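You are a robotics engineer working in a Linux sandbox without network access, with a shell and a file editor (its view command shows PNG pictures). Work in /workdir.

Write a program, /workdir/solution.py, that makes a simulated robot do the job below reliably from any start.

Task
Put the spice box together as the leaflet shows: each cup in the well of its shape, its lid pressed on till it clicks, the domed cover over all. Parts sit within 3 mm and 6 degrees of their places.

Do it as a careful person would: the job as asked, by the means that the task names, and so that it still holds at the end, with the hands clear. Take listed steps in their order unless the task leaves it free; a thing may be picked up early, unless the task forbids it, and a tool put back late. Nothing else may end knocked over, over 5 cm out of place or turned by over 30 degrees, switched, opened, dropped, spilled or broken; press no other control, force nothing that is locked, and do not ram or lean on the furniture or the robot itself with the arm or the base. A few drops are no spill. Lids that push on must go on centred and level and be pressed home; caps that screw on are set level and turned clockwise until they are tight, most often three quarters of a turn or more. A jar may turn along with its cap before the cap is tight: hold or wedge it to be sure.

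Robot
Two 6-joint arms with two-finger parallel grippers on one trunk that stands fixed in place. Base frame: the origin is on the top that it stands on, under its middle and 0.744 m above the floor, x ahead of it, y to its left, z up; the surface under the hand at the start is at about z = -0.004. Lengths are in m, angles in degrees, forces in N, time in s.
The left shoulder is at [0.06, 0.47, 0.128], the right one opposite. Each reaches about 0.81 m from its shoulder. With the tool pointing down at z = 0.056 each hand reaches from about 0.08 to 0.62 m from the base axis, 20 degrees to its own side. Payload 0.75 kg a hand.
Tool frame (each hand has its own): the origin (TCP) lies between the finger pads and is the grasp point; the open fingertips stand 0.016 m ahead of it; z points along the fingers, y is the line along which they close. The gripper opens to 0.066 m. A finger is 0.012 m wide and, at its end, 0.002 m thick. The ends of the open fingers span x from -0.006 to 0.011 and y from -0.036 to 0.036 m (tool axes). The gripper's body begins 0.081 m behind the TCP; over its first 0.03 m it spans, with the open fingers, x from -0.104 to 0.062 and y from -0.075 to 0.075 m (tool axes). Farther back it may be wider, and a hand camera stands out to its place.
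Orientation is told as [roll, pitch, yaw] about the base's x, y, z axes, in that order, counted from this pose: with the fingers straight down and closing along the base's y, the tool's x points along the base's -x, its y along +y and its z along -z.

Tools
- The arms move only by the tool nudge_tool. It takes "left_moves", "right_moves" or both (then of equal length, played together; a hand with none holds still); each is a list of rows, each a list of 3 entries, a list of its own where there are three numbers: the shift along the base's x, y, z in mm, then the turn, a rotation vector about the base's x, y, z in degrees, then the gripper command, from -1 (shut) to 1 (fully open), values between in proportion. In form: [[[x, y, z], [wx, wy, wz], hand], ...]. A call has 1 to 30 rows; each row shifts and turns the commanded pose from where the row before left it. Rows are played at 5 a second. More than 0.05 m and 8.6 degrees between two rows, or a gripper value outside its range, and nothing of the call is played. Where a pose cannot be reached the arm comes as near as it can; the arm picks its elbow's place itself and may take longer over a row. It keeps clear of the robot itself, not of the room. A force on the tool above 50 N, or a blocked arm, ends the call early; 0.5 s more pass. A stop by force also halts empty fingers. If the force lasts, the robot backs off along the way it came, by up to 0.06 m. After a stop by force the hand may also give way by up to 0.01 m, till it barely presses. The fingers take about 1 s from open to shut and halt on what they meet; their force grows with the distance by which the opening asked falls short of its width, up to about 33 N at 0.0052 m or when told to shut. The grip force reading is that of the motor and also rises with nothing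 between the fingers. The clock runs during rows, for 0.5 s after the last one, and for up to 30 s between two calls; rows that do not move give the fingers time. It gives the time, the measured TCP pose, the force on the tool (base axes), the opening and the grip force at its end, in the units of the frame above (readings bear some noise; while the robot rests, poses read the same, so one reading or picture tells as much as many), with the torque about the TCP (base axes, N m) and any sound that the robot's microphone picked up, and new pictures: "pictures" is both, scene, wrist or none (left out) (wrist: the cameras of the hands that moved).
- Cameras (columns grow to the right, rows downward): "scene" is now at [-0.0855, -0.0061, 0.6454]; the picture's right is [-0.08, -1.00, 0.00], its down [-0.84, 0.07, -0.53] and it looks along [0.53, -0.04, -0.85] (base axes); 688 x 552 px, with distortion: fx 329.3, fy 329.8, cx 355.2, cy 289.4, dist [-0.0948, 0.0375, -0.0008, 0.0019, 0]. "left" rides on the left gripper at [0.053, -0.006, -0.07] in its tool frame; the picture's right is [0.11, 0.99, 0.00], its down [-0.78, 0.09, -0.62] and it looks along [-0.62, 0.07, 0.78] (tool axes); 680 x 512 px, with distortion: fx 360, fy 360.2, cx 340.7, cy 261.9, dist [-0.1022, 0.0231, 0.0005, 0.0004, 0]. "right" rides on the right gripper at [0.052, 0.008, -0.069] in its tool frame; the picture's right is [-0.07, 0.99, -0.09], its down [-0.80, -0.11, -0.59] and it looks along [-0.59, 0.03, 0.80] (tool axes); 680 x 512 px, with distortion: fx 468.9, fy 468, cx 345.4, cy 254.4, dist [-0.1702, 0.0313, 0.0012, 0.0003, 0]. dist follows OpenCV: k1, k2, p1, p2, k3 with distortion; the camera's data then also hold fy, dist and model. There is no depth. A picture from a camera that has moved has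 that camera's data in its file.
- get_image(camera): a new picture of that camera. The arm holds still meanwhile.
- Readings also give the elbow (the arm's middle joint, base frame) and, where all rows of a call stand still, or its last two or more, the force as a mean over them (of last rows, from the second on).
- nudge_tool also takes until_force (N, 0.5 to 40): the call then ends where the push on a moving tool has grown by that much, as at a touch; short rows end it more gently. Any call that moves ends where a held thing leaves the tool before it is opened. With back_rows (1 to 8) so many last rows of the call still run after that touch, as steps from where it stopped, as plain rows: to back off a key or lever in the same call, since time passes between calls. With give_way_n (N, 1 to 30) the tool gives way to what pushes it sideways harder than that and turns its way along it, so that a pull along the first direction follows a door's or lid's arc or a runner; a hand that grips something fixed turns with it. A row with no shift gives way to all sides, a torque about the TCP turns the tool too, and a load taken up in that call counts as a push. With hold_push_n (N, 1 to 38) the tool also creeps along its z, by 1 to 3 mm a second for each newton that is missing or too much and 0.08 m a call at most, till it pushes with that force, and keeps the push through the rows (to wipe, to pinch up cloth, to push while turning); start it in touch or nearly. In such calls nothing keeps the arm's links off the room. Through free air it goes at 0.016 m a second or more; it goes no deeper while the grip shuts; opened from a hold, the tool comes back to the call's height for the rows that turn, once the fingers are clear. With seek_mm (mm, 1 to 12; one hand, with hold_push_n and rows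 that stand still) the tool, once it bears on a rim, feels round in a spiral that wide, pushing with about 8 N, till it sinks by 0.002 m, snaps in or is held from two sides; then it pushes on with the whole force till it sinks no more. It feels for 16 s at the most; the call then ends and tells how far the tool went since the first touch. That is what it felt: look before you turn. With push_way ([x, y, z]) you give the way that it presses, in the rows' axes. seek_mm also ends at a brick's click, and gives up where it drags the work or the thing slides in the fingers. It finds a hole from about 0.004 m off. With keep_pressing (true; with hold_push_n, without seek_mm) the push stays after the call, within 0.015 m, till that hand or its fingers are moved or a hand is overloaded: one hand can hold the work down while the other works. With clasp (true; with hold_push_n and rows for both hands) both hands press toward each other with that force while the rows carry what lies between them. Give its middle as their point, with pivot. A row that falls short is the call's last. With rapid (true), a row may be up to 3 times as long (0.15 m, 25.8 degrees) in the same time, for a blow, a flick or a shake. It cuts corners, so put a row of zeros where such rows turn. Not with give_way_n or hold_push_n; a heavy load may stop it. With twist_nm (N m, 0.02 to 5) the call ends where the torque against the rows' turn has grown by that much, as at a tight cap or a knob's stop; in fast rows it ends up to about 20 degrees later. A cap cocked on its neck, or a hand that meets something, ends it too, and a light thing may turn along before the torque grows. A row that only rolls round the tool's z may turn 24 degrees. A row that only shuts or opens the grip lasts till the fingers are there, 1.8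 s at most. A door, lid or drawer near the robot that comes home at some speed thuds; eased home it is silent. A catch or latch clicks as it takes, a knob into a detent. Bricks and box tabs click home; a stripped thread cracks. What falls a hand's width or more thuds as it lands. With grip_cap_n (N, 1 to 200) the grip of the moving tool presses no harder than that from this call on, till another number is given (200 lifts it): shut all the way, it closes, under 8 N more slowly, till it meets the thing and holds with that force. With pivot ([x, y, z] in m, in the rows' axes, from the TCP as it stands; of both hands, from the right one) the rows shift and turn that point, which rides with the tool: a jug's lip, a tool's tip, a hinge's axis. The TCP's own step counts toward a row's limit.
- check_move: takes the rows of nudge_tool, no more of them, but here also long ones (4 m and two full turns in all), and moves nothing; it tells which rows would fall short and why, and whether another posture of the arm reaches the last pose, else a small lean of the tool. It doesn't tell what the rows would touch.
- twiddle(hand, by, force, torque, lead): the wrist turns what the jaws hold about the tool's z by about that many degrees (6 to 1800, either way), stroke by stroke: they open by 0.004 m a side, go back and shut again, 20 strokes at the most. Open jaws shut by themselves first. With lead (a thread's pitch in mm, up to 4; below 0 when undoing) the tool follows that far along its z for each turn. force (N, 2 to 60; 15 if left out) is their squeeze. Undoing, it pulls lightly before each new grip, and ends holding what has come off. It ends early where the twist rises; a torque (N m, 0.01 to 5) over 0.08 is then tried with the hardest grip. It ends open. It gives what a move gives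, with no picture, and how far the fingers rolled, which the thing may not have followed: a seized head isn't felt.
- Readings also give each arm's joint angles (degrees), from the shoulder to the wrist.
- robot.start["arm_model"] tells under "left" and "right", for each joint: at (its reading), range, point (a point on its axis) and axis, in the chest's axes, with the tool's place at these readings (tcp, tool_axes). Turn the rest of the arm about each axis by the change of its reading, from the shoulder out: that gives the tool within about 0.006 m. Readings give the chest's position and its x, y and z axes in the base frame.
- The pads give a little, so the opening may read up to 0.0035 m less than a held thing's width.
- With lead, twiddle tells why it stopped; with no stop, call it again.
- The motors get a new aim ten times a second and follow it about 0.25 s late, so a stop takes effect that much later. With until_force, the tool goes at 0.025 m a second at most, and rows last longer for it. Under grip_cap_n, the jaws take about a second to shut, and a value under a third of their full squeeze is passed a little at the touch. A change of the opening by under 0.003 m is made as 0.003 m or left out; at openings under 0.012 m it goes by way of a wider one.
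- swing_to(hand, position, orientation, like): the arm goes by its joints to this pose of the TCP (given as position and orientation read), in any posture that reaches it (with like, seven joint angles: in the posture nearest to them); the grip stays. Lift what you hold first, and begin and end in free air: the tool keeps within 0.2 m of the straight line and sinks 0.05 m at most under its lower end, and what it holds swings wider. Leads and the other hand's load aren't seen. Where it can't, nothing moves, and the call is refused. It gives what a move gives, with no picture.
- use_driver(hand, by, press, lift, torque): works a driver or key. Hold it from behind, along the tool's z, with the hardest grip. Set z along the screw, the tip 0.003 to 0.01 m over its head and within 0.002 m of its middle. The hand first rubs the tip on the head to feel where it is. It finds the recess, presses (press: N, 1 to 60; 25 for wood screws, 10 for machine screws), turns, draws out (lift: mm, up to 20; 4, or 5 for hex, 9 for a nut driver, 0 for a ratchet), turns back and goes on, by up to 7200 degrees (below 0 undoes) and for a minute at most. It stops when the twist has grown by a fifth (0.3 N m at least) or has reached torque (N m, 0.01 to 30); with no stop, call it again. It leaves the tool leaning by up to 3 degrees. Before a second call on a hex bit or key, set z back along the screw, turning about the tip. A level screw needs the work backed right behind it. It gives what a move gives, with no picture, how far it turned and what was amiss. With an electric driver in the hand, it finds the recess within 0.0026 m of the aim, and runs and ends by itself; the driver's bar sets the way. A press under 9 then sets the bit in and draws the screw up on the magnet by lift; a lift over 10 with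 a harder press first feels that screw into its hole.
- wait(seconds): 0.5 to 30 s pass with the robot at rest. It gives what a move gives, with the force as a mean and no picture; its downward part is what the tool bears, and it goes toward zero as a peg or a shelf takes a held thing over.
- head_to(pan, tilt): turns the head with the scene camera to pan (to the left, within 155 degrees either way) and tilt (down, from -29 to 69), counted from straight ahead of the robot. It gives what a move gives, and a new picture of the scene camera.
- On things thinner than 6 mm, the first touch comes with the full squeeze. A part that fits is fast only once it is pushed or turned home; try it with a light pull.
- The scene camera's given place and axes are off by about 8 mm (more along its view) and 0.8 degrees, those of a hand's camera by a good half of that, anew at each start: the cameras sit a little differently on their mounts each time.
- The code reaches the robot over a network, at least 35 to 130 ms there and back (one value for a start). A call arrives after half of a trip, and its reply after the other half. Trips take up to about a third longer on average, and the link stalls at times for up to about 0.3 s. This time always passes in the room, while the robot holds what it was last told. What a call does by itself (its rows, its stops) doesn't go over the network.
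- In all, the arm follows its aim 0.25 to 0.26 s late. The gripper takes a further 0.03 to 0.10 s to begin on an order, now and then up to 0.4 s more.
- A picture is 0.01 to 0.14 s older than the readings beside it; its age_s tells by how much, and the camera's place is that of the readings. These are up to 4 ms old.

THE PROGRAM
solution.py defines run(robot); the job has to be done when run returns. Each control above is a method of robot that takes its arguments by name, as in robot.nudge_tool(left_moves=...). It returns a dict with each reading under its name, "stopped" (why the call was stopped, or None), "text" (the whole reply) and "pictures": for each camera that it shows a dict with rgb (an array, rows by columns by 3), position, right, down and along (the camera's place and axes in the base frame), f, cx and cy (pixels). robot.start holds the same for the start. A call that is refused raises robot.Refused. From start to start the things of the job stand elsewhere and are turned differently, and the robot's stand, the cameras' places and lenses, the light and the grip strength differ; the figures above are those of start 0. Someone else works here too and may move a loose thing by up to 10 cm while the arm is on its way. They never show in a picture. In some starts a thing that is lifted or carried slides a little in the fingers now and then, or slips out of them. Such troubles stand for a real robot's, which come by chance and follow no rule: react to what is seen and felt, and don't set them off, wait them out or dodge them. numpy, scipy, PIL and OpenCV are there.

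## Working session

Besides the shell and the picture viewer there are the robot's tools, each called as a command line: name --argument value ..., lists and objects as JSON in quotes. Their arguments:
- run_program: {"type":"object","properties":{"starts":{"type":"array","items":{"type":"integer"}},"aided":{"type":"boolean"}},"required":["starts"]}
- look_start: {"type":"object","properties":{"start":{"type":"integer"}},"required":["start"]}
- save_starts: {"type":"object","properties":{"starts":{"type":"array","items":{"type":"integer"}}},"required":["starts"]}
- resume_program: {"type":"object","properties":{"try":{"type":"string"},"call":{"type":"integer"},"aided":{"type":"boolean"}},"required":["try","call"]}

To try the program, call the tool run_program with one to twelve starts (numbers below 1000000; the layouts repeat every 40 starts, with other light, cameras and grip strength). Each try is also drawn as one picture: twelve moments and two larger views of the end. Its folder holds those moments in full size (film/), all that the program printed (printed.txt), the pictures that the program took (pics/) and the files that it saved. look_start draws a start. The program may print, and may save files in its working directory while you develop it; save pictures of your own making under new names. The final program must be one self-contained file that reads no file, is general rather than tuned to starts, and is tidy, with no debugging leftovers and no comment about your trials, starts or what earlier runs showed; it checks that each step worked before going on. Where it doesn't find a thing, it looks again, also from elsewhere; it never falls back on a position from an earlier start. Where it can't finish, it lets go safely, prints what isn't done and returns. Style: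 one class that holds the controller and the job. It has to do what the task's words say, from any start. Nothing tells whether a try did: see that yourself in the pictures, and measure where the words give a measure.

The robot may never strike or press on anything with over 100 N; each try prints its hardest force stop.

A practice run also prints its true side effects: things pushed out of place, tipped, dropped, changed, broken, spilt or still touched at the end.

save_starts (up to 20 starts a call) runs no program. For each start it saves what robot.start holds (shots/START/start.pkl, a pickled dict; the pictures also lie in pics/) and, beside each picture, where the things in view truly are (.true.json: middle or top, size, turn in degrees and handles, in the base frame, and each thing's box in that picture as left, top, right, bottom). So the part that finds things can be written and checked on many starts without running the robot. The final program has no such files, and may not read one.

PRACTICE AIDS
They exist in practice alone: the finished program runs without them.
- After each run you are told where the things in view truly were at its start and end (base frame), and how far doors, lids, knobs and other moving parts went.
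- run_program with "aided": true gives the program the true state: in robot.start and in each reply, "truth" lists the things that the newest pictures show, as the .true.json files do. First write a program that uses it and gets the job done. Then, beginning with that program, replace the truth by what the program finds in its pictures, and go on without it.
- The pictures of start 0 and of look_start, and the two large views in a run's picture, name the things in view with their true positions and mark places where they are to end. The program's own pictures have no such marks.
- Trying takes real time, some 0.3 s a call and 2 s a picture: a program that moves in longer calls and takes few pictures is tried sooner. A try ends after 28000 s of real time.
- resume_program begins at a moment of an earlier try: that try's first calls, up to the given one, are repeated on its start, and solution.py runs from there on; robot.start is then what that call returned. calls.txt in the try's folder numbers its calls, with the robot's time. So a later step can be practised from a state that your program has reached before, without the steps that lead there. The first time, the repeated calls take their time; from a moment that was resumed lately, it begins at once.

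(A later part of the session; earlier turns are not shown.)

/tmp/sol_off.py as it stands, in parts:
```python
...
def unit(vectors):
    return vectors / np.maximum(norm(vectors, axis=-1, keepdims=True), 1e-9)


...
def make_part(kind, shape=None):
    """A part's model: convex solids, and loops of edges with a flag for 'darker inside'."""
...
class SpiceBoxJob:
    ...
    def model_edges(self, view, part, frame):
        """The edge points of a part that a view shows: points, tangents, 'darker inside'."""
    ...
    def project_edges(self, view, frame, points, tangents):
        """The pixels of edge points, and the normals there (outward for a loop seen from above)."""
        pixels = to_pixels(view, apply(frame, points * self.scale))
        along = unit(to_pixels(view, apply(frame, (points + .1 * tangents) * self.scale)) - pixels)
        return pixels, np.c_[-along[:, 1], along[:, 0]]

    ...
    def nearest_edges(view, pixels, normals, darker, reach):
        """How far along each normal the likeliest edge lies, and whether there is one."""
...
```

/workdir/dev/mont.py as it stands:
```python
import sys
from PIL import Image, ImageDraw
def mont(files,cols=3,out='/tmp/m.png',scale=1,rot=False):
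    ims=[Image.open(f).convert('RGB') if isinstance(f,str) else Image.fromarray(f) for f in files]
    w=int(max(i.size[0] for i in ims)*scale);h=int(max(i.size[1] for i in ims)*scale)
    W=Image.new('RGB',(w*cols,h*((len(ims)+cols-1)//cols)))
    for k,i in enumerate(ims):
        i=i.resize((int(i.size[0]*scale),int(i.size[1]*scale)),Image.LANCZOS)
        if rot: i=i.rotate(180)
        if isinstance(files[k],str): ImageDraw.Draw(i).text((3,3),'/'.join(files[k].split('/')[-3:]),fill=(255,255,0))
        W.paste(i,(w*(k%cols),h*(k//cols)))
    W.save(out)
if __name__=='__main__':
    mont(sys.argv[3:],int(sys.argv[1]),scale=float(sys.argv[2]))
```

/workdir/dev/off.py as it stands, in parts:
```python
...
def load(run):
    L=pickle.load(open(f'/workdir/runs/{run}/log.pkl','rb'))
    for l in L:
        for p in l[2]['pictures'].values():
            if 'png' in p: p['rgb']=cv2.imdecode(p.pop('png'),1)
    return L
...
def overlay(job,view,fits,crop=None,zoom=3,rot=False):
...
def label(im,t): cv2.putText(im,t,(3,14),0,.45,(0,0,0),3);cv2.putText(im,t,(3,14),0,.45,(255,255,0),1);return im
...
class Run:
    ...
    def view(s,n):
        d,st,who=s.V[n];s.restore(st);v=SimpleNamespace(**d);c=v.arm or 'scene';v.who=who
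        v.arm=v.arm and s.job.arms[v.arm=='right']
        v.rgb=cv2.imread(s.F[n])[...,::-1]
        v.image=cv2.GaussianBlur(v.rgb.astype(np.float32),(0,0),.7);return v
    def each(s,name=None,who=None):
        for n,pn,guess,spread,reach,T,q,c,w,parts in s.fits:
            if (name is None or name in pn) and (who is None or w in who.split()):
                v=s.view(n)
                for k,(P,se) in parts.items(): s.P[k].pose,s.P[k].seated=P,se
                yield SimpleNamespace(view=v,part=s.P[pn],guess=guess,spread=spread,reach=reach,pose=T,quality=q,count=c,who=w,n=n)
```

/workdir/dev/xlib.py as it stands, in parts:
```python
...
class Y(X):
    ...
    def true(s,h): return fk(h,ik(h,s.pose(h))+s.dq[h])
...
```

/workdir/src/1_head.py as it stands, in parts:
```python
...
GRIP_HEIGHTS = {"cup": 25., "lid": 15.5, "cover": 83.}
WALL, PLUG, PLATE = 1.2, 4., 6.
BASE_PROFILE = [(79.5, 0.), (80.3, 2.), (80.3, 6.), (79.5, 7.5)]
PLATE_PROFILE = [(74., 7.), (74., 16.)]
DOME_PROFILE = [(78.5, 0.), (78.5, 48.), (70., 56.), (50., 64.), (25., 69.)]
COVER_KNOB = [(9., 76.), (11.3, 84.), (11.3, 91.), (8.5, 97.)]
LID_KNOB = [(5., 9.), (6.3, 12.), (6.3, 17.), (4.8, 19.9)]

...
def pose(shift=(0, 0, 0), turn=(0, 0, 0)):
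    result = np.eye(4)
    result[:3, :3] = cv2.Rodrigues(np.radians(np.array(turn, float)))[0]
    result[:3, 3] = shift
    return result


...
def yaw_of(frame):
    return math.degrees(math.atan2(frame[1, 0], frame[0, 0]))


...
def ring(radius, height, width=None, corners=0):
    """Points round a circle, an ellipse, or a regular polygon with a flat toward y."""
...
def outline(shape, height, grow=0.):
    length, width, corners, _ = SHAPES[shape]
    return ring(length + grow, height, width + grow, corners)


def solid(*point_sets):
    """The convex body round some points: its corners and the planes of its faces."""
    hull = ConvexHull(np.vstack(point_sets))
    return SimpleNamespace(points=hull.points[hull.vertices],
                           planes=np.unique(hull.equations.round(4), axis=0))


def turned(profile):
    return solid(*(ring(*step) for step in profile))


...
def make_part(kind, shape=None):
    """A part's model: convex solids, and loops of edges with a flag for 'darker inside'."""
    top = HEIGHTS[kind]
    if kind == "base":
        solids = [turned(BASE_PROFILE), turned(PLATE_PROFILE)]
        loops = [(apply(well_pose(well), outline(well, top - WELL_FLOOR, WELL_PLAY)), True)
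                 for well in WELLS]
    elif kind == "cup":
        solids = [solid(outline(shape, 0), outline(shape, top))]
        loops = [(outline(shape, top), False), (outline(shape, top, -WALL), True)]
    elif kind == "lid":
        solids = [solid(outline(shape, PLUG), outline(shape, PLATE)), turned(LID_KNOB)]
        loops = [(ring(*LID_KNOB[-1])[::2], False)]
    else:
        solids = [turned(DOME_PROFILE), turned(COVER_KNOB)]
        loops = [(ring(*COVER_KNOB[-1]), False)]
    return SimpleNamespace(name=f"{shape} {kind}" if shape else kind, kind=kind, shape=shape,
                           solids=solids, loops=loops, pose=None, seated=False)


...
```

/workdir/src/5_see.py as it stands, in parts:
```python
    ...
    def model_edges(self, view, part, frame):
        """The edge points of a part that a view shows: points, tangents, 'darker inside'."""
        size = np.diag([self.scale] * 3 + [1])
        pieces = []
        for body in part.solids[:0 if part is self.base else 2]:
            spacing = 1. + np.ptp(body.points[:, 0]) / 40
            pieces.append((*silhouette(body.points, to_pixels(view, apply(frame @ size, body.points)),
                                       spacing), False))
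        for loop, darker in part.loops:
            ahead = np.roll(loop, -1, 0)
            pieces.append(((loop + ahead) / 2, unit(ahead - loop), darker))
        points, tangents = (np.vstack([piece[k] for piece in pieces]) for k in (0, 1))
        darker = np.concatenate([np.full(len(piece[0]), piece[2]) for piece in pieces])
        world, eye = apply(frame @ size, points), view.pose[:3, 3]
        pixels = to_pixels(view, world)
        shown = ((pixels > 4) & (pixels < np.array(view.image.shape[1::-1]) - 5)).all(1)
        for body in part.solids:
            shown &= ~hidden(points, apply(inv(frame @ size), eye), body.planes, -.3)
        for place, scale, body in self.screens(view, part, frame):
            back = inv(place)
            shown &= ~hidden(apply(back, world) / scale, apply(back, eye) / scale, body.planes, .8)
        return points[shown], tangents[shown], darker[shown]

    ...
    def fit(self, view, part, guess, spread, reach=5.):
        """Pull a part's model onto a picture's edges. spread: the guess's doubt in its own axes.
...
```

View /tmp/m.png

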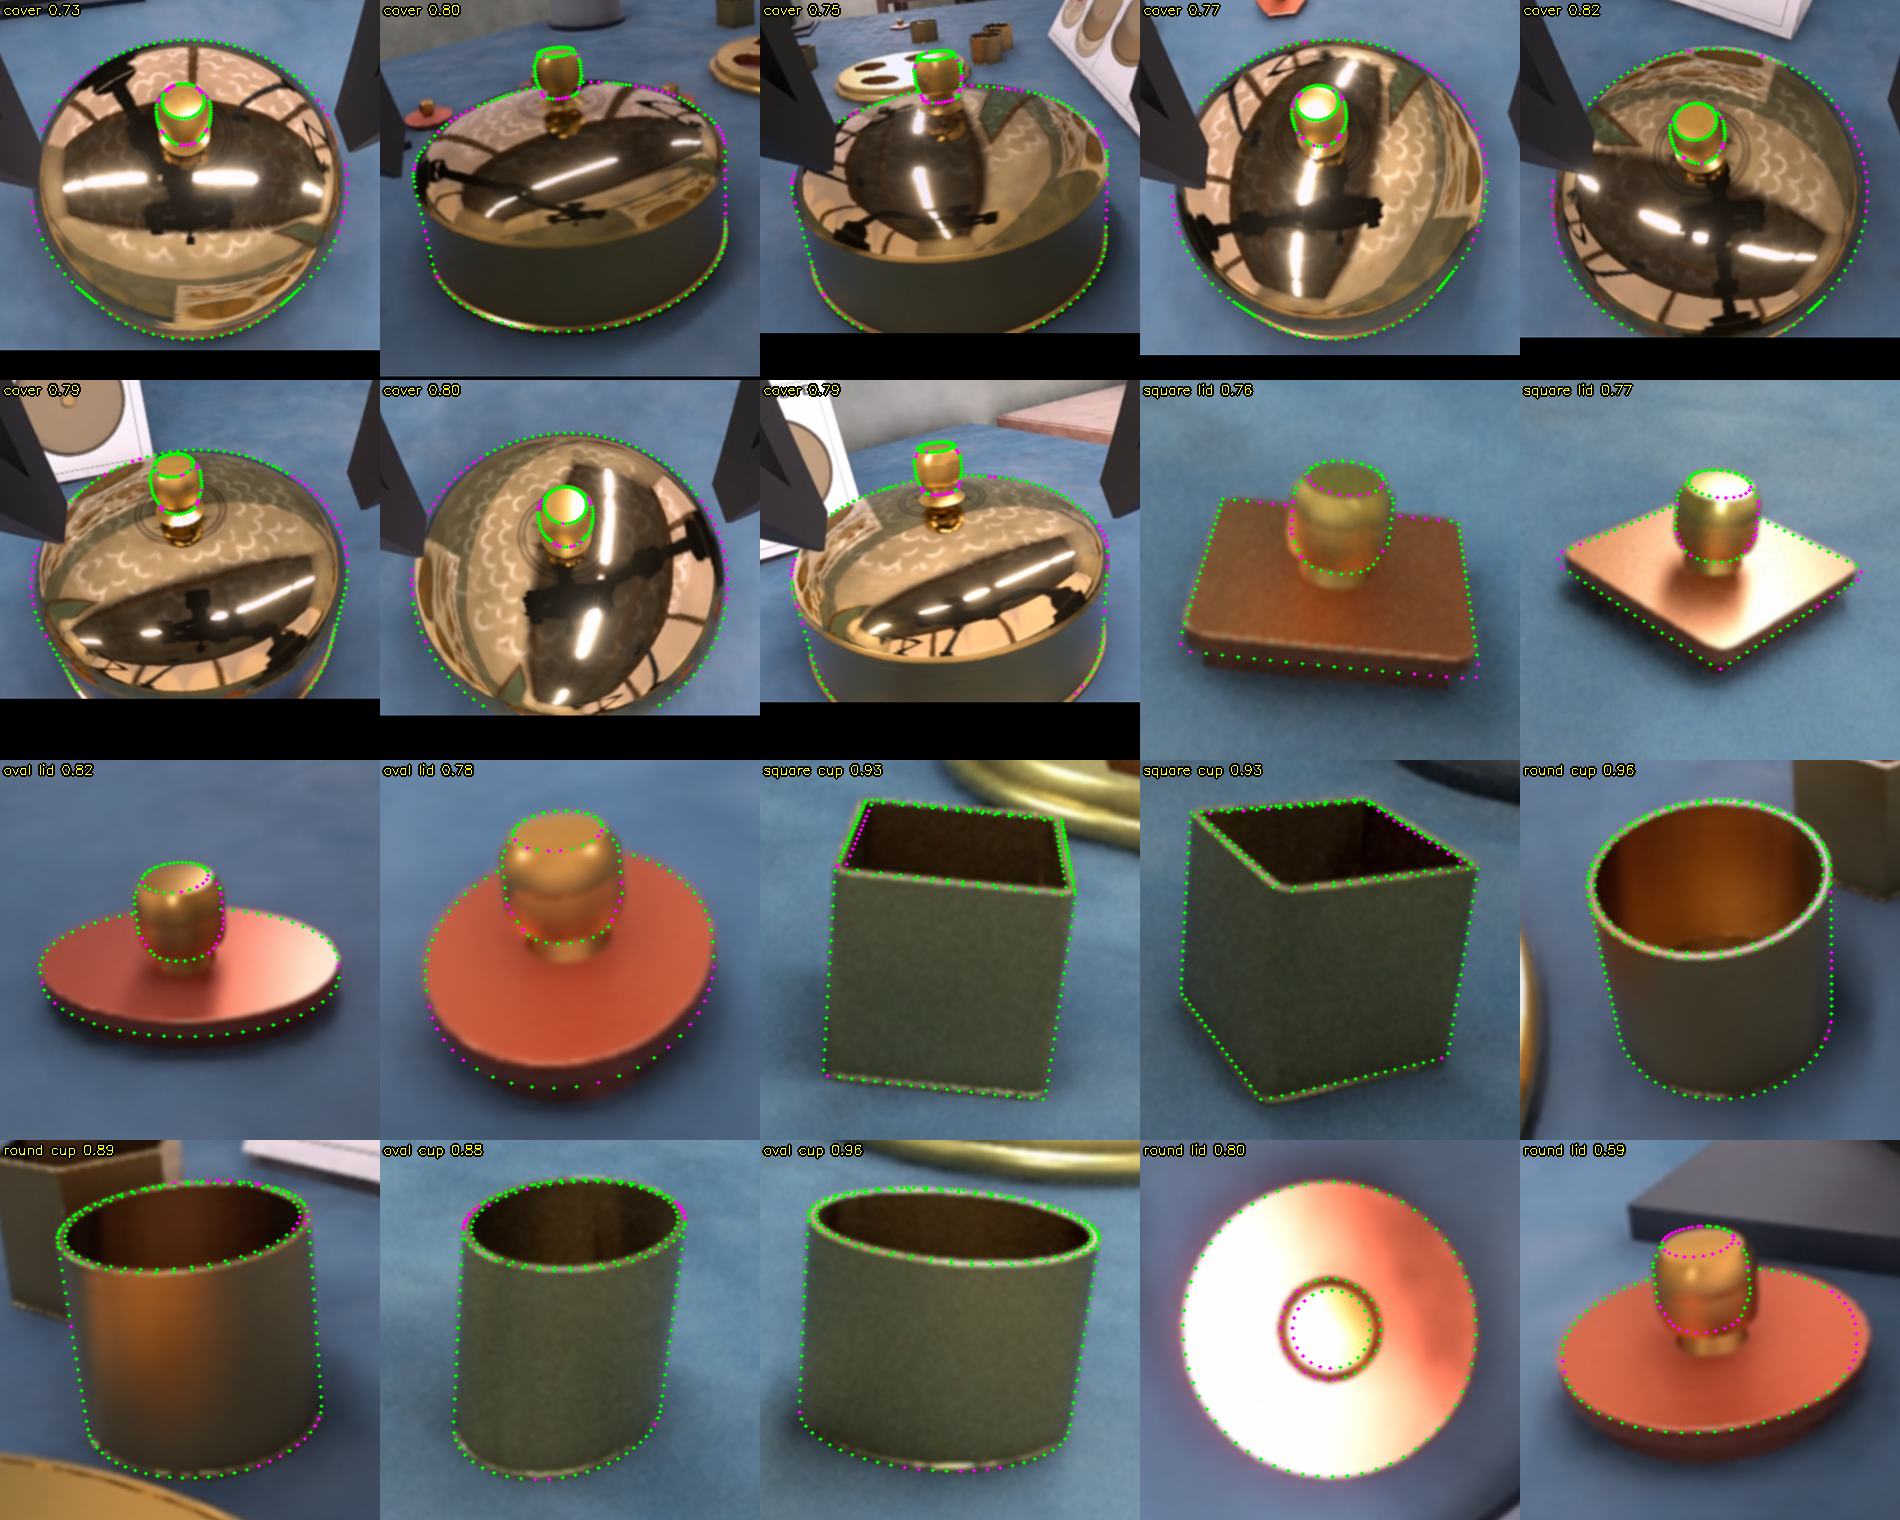

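View /tmp/m2.png

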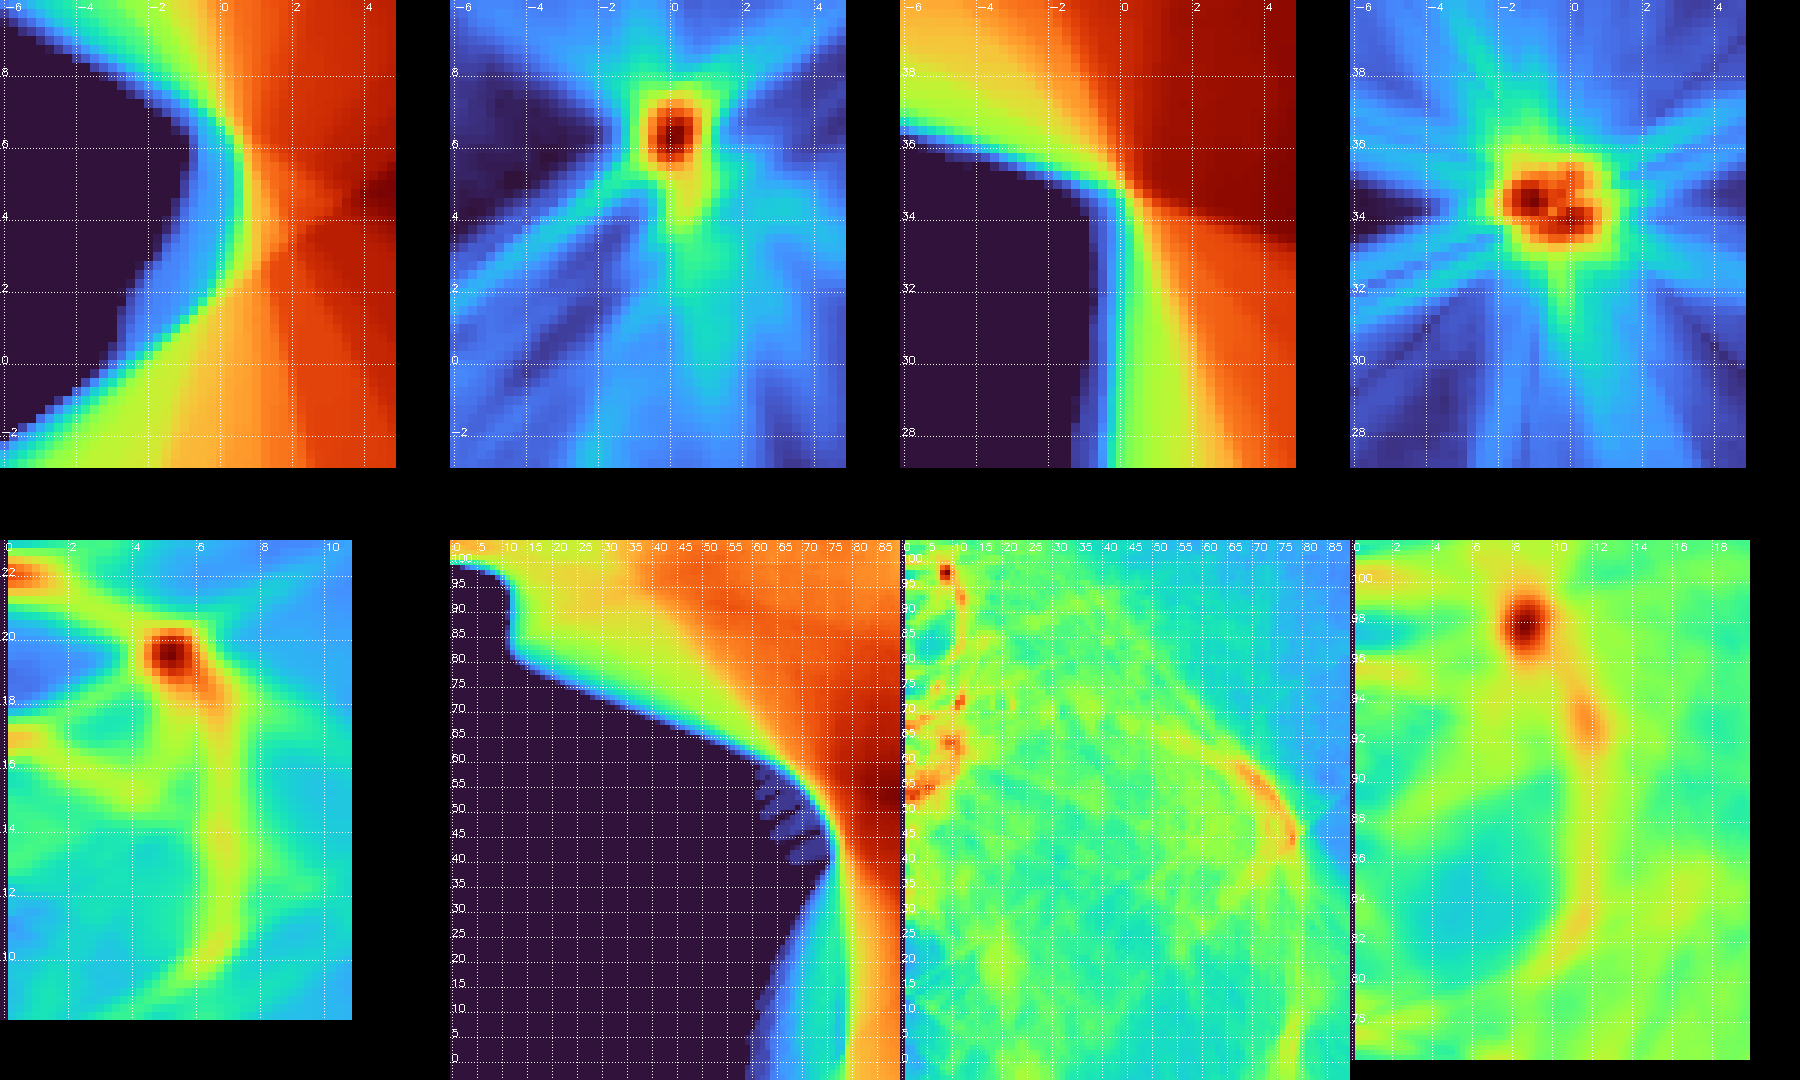

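```bash
cd /workdir/dev && cat e1.py && python3 - <<'E'
s=open('../src/1_head.py').read()
s=s.replace('''WALL, PLUG, PLATE = 1.2, 4., 6.''','''WALL, PLUG, PLATE, PLUG_INSET = 1.2, 4., 6.3, 2.3''')
s=s.replace('''DOME_PROFILE = [(78.5, 0.), (78.5, 48.), (70., 56.), (50., 64.), (25., 69.)]
COVER_KNOB = [(9., 76.), (11.3, 84.), (11.3, 91.), (8.5, 97.)]
LID_KNOB = [(5., 9.), (6.3, 12.), (6.3, 17.), (4.8, 19.9)]''','''DOME_PROFILE = [(78.3, 0.5), (77.3, 44.), (73.5, 51.), (69.5, 55.5), (64., 59.5), (50., 64.), (25., 69.)]
COVER_KNOB = [(9.5, 80.), (11.5, 82.5), (11.6, 92.5), (10.5, 95.2), (8.6, 97.)]
LID_KNOB = [(5.9, 9.9), (6.8, 11.5), (6.8, 17.3), (6.3, 18.6), (5.2, 19.6)]''')
s=s.replace('''        solids = [solid(outline(shape, PLUG), outline(shape, PLATE)), turned(LID_KNOB)]
        loops = [(ring(*LID_KNOB[-1])[::2], False)]''','''        solids = [solid(outline(shape, PLUG), outline(shape, PLATE)), turned(LID_KNOB),
                  solid(outline(shape, 0, -PLUG_INSET), outline(shape, PLUG, -PLUG_INSET))]
        loops = [(ring(*LID_KNOB[-1])[::2], False), (outline(shape, PLATE), False)]''')
open('../src/1_head.py','w').write(s)
s=open('../src/5_see.py').read()
s=s.replace("part.solids[:0 if part is self.base else 2]","() if part is self.base else part.solids")
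open('../src/5_see.py','w').write(s)
E
cat > g2.py <<'E'
from off import *
ims=[]
for run in ('008_start1','008_start6'):
  R=Run(run);job=R.job;I={}
  for f in R.each(who='extra'):
    g=job.fit(f.view,f.part,pose((*f.pose[:2,3],job.table),(0,0,yaw_of(f.pose))),(4,4,3,.5,.5,6),3.)
    I.setdefault(f.part.name,[]).append((g,f))
    if f.part.kind!='cup' and len(I[f.part.name]) in (1,2,4): ims.append(label(overlay(job,f.view,[(f.part,g.pose)],320,rot=True),'%s %.2f'%(f.part.name,g.quality)))
  print(run,job.scale,job.table,job.base.pose[:3,3])
  for n,F in I.items():
    P=np.array([[*g.pose[:3,3],yaw_of(g.pose)] for g,f in F]);m=np.median(P,0);m[2]=job.table
    print(n,F[0][1].view.arm.side,m,'q',np.array([g.quality for g,f in F]));print((P-m).T.round(1))
mont(ims,6)
E
python3 g2.py
```

```text
def extra(s):
    for p in s.parts:
        t=s.robot.T[tname(p)]
        print(p.name,None if p.pose is None else (p.pose[:3,3]-np.r_[t['centre'][:2],t['foot_top_z'][0]]*1000,round((yaw_of(p.pose)-t['yaw']+15)%30-15,1)))
    for p in [s.cover,s.lids['square'],s.lids['oval'],s.cups['square'],s.cups['round'],s.cups['oval'],s.lids['round']]:
        if p.pose is None: continue
        arm=s.arms[int(p.pose[1,3]<0)];c=p is s.cover
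        V=[t for _,t in s.viewpoints(arm,p.pose[:3,3]+[0,0,45 if c else 15],(215,260) if c else (135,160),(0,-25,20,38))]
        D=np.array([t[:3,2]*2-t[:3,0]*.9 for t in V]);ch=[0]
        for i in range(9 if c else 4): ch.append(norm(D[:,None]-D[ch],axis=2).min(1).argmax())
        for i in sorted(ch,key=lambda i:inverse(arm.shoulder,V[i])[5]):
            s.travel(arm,V[i]);v=s.picture(arm);s.fit(v,p,s.search(v,p,p.pose,10),(5,5,1,.4,.4,5),3)
008_start1 1.0025806144859535 -5.9194557485328705 [330.34 -57.24  -5.92]
cover right [ 333.99 -347.48   -5.92    1.82] q [0.95 0.86 0.88 0.89 0.83 0.82 0.84 0.88 0.83 0.86]
[[ 0.4 -1.4  0.3 -0.3 -0.7  0.9 -0.6  2.9  0.5 -2.1]
 [ 0.1  2.8  2.   0.1 -0.1 -1.   0.2 -2.2 -3.4 -3.4]
 [ 2.1 -0.5 -0.7  1.8  0.9 -0.6  1.5 -1.3 -0.7 -0.1]
 [-1.9 -2.   0.8 -0.6  0.2  4.1 -1.3  2.7 -0.2  4.9]]
square lid left [354.99 296.33  -5.92  40.76] q [0.93 0.94 0.83 0.92 0.91]
[[ 0.4 -0.2  0.   0.4 -0.3]
 [-0.2  0.   0.6  0.3 -0.1]
 [-0.2 -0.4  0.4 -0.2 -0.2]
 [-0.3  0.   0.   0.  -0.5]]
oval lid right [ 161.55 -224.87   -5.92   -6.87] q [0.91 0.95 0.96 0.91 0.94]
[[-0.1 -0.1  0.2  0.2  0. ]
 [ 0.   0.1  0.2 -0.  -0.3]
 [ 0.3 -0.2 -0.7 -0.2 -0.2]
 [-0.1  0.9  0.  -0.1  1.5]]
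square cup left [194.86  68.86  -5.92 -19.67] q [0.82 0.89 0.78 0.93 0.97]
[[ 0.6  2.1  0.  -5.1 -2.3]
 [ 3.1 -0.3  0.  -4.   1.1]
 [-1.6 -1.2 -1.6 -2.7 -1.1]
 [ 0.   0.1  0.4 -0.3 -0.1]]
round cup right [441.95 -29.27  -5.92   1.22] q [0.97 0.96 0.87 0.87 0.96]
[[-0.2 -0.2  0.   1.6  1.1]
 [ 0.1  0.  -0.4  0.6 -1.2]
 [ 0.2 -0.4 -0.6 -0.7 -0.8]
 [ 0.   1.2 -1.4 -6.7  0.9]]
oval cup left [384.57 146.15  -5.92  -5.3 ] q [0.99 0.85 0.91 0.97 0.98]
[[ 0.   4.7  0.1 -0.4 -5.3]
 [ 0.6  1.8  0.  -1.3 -2.1]
 [-0.8 -2.6 -1.1 -0.3 -2. ]
 [ 0.  -3.8  0.4  1.3 -4.3]]
round lid right [ 134.29 -326.26   -5.92    0.32] q [0.75 1.   0.61 0.61 0.73]
[[ 0.  -0.2  4.2  2.8 -0.1]
 [ 1.1  0.6 -2.8 -3.9  0. ]
 [ 0.6  0.4 -2.7 -2.6 -0.7]
 [ 0.   0.2  0.1 -0.5 -1.3]]
008_start6 0.9905058638966067 -3.1696103920941727 [233.82   5.47  -3.17]
cover right [ 354.86 -285.51   -3.17    1.32] q [0.85 0.81 0.85 0.87 0.86 0.91 0.88 0.91 0.85 0.89]
[[ 0.2 -2.6  1.5  2.9 -0.2 -0.3  4.2  1.7 -0.7 -0.3]
 [ 0.5  3.4  4.5  2.7 -0.4  0.4 -0.9 -3.2 -3.1 -0.4]
 [ 0.  -3.5 -2.  -1.9 -0.2  0.2 -2.1 -2.4 -2.6 -1.4]
 [ 3.9 -0.1 -4.8  0.1 -1.3  4.2  0.1 -0.7 -3.5  6.3]]
square lid right [ 346.32 -143.66   -3.17  -27.2 ] q [0.79 0.95 0.78 0.93 0.86]
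[[-2.4  0.   9.4  0.  -0.3]
 [-0.9  0.8  0.4  0.  -1.4]
 [-3.6 -2.3 -4.8 -0.9 -2.7]
 [ 0.2  0.  -0.1 -0.1  0. ]]
oval lid left [117.28 325.25  -3.17  85.17] q [0.85 0.93 1.   0.9  0.7 ]
[[ 0.2  0.4  0.  -0.9 -8.9]
 [ 0.   0.1 -0.3 -0.6  2.8]
 [ 0.6  0.8 -0.1 -0.2 -3.9]
 [ 0.   1.  -0.3  0.6 -3.3]]
square cup left [312.07 231.74  -3.17 -21.67] q [0.76 0.91 0.87 0.94 0.93]
[[ 0.   0.5  0.3 -0.3 -5.5]
 [ 0.4  3.8 -1.3 -2.5  0. ]
 [-0.6 -0.2 -0.7 -0.3 -1.8]
 [-0.7  0.2 -0.7  0.7  0. ]]
round cup left [238.88 284.39  -3.17  -0.1 ] q [0.97 0.97 0.89 0.95 0.99]
[[ 0.   0.9  0.2 -1.3 -1. ]
 [ 0.8  0.  -0.7 -1.5  0. ]
 [ 0.1 -0.1 -0.4 -0.3 -0.4]
 [ 1.5  0.7 -2.9  0.  -0.1]]
oval cup right [418.61 -23.35  -3.17  28.25] q [0.92 0.2  0.08 0.23 0.  ]
[[-1.1 -5.4  6.3  0.   7.6]
 [ 0.   8.5 -0.4  5.7 -5.6]
 [-2.6 -1.1 -0.2 -1.6  0. ]
 [-1.6  5.4  6.2  0.  -0.8]]
round lid right [  73.25 -343.87   -3.17   -0.85] q [0.91 0.76 0.92 0.57 0.93]
[[ 0.3 -1.6  0.4 -3.6  0. ]
 [ 0.  -0.7  0.1 -1.7  0. ]
 [ 0.5 -0.5  0.3 -1.3  0.5]
 [ 0.  -0.6 -0.   0.7  3. ]]
```

View /tmp/m.png

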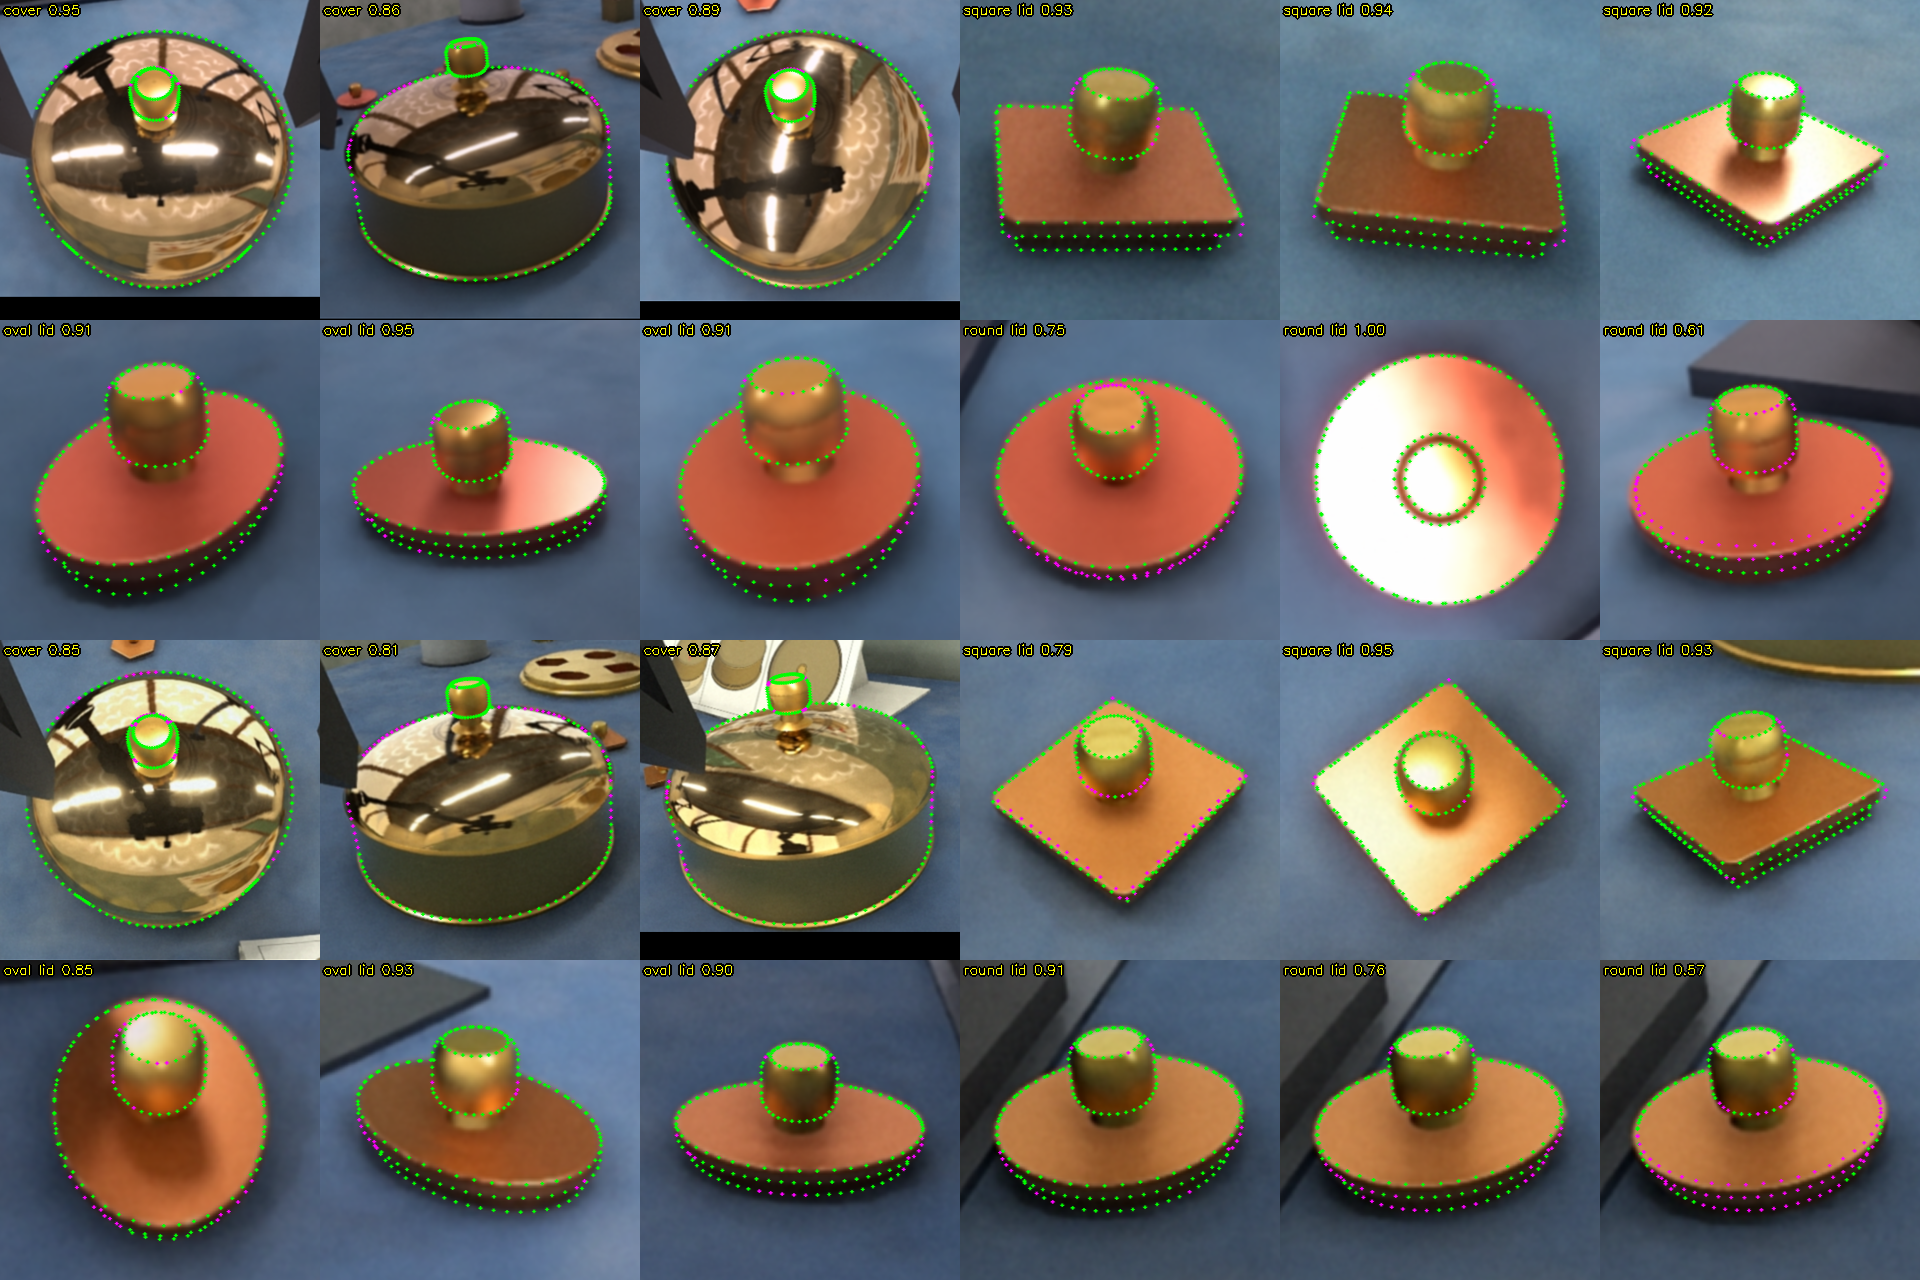

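```bash
cd /workdir/dev && python3 - <<'E'
import json,glob
for s in (0,1,6,3,12):
    T=json.load(open(glob.glob(f'/workdir/shots/{s}/pics/*scene.true.json')[0]))
    T=T['things'] if isinstance(T,dict) and 'things' in T else T
    print(s,[(t['name'][:9],[round(x*1000) for x in t['size']]) for t in T if any(k in t['name'] for k in('cup','lid','cover','base'))])
E
cat > g3.py <<'E'
import off
from off import *
from scipy.optimize import minimize
G=off.__dict__
CR=[0.]
def outl(shape,height,grow=0.):
    l,w,c,_=G['SHAPES'][shape]
    if not c: return ring(l+grow,height,w+grow)
    r=max(CR[0]+grow,.05);a=l+grow-r;pts=[];n=48//c
    for k in range(c):
        th=np.pi/2+2*np.pi*k/c;cor=lambda t:a/np.cos(np.pi/c)*np.array([np.cos(t),np.sin(t)])
        nn=np.array([np.cos(th),np.sin(th)])
        pts+=list(np.linspace(cor(th-np.pi/c),cor(th+np.pi/c),n-1)+r*nn)+[cor(th+np.pi/c)+r*unit(cor(th+np.pi/c))]
    return np.c_[np.array(pts),np.full(48,height)]
G['outline']=outl
for run in ('008_start1','008_start6'):
  R=Run(run);job=R.job;I={}
  for f in R.each(who='extra'):
    if f.quality>.5 and f.part.shape: I.setdefault(f.part.name,[]).append(f)
  for p in job.parts: p.pose=None
  for n,F in I.items():
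    if len(F)<4: continue
    part=F[0].part;S0=G['SHAPES'][part.shape];H0=dict(G['HEIGHTS'])
    m=np.median([[*f.pose[:2,3],yaw_of(f.pose)] for f in F],0)
    def model(v):
        G['SHAPES'][part.shape]=(S0[0]+v[0],S0[1]+(v[1] if part.shape=='oval' else v[0]),*S0[2:]);CR[0]=1.5+2*v[1]
        G['HEIGHTS']['cup']=34.3+v[2];G['PLATE']=6.3+v[2]
        q=make_part(part.kind,part.shape)
        return q
    def cost(v,reach):
        q=model(v);c=0
        for i,f in enumerate(F):
            T=pose((m[0]+v[3],m[1]+v[4],job.table+v[6]),(0,0,m[2]+2*v[5]))
            P,Tn,D=job.model_edges(f.view,q,T)
            if q.kind=='lid': k=P[:,2]>5;P,Tn,D=P[k],Tn[k],D[k]
            u,nn=job.project_edges(f.view,T,P,Tn);ms,fo=job.nearest_edges(f.view,u,nn,D,reach)
            w=fo/(1+ms**2/reach**2);sh=np.linalg.solve((nn.T*w)@nn+np.eye(2)*3,(nn.T*w)@ms);ms=ms-nn@sh
            c+=np.mean(np.where(fo,ms**2/(ms**2+reach**2*.5),1))+.01*sh@sh
        return c/len(F)
    v=np.zeros(7)
    for reach in (2.,1.): v=minimize(cost,v,args=(reach,),method='Nelder-Mead',options=dict(maxfev=350,initial_simplex=np.vstack([v,v+np.eye(7)*-.3*reach]))).x
    print(run,n,'cost %.2f->%.2f'%(cost(np.zeros(7),1.),cost(v,1.)),'l,w',np.array(G['SHAPES'][part.shape][:2]),'cr %.1f dh %.2f dz %.2f'%(CR[0],v[2],v[6]),flush=True)
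    G['SHAPES'][part.shape]=S0
E
time python3 g3.py
```

```text
0 [('spice box', [156, 156, 16]), ('round spi', [39, 39, 33]), ('square sp', [33, 33, 33]), ('hexagonal', [42, 36, 33]), ('oval spic', [44, 31, 33]), ('domed cov', [154, 154, 95]), ('round cop', [39, 39, 19]), ('square co', [33, 33, 19]), ('hexagonal', [42, 36, 19]), ('oval copp', [44, 31, 19])]
1 [('spice box', [160, 160, 16]), ('round spi', [40, 40, 34]), ('square sp', [34, 34, 34]), ('hexagonal', [43, 37, 34]), ('oval spic', [45, 31, 34]), ('domed cov', [157, 157, 97]), ('round cop', [40, 40, 20]), ('square co', [34, 34, 20]), ('hexagonal', [43, 37, 20]), ('oval copp', [45, 31, 20])]
6 [('spice box', [158, 158, 16]), ('round spi', [40, 40, 34]), ('square sp', [34, 34, 34]), ('hexagonal', [42, 37, 34]), ('oval spic', [44, 31, 34]), ('domed cov', [156, 156, 96]), ('round cop', [40, 40, 20]), ('square co', [34, 34, 20]), ('hexagonal', [42, 37, 20]), ('oval copp', [44, 31, 20])]
3 [('spice box', [156, 156, 16]), ('round spi', [39, 39, 33]), ('square sp', [33, 33, 33]), ('hexagonal', [42, 36, 33]), ('oval spic', [44, 31, 33]), ('domed cov', [154, 154, 95]), ('round cop', [39, 39, 19]), ('square co', [33, 33, 19]), ('hexagonal', [42, 36, 19]), ('oval copp', [44, 31, 19])]
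12 [('spice box', [159, 159, 16]), ('round spi', [40, 40, 34]), ('square sp', [34, 34, 34]), ('hexagonal', [43, 37, 34]), ('oval spic', [44, 31, 34]), ('domed cov', [156, 156, 97]), ('round cop', [40, 40, 20]), ('square co', [34, 34, 20]), ('hexagonal', [43, 37, 20]), ('oval copp', [44, 31, 20])]
008_start1 square lid cost 0.39->0.18 l,w [17.35 17.35] cr 2.8 dh 0.21 dz -0.57
008_start1 oval lid cost 0.23->0.15 l,w [22.5 15.9] cr 1.8 dh 0.20 dz -0.20
008_start1 square cup cost 0.58->0.31 l,w [17.12 17.12] cr 2.6 dh -0.24 dz -0.63
008_start1 round cup cost 0.39->0.28 l,w [19.97 19.97] cr 1.3 dh -0.23 dz 0.14
008_start1 oval cup cost 0.42->0.32 l,w [22.34 15.63] cr 1.3 dh -0.00 dz -0.23
008_start1 round lid cost 0.68->0.14 l,w [20.19 20.19] cr 0.5 dh 0.20 dz -0.38
008_start6 square lid cost 0.53->0.23 l,w [17.2 17.2] cr 2.5 dh 0.26 dz -0.99
008_start6 oval lid cost 0.29->0.16 l,w [22.4  15.82] cr 1.6 dh 0.25 dz 0.45
008_start6 square cup cost 0.55->0.30 l,w [17.08 17.08] cr 2.6 dh -0.70 dz 1.27
008_start6 round cup cost 0.40->0.23 l,w [19.9 19.9] cr 1.2 dh -0.25 dz 0.66
008_start6 round lid cost 0.24->0.14 l,w [20.2 20.2] cr 0.9 dh 0.22 dz 0.07
real	0m48.646s
user	0m48.657s
sys	0m0.144s
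```

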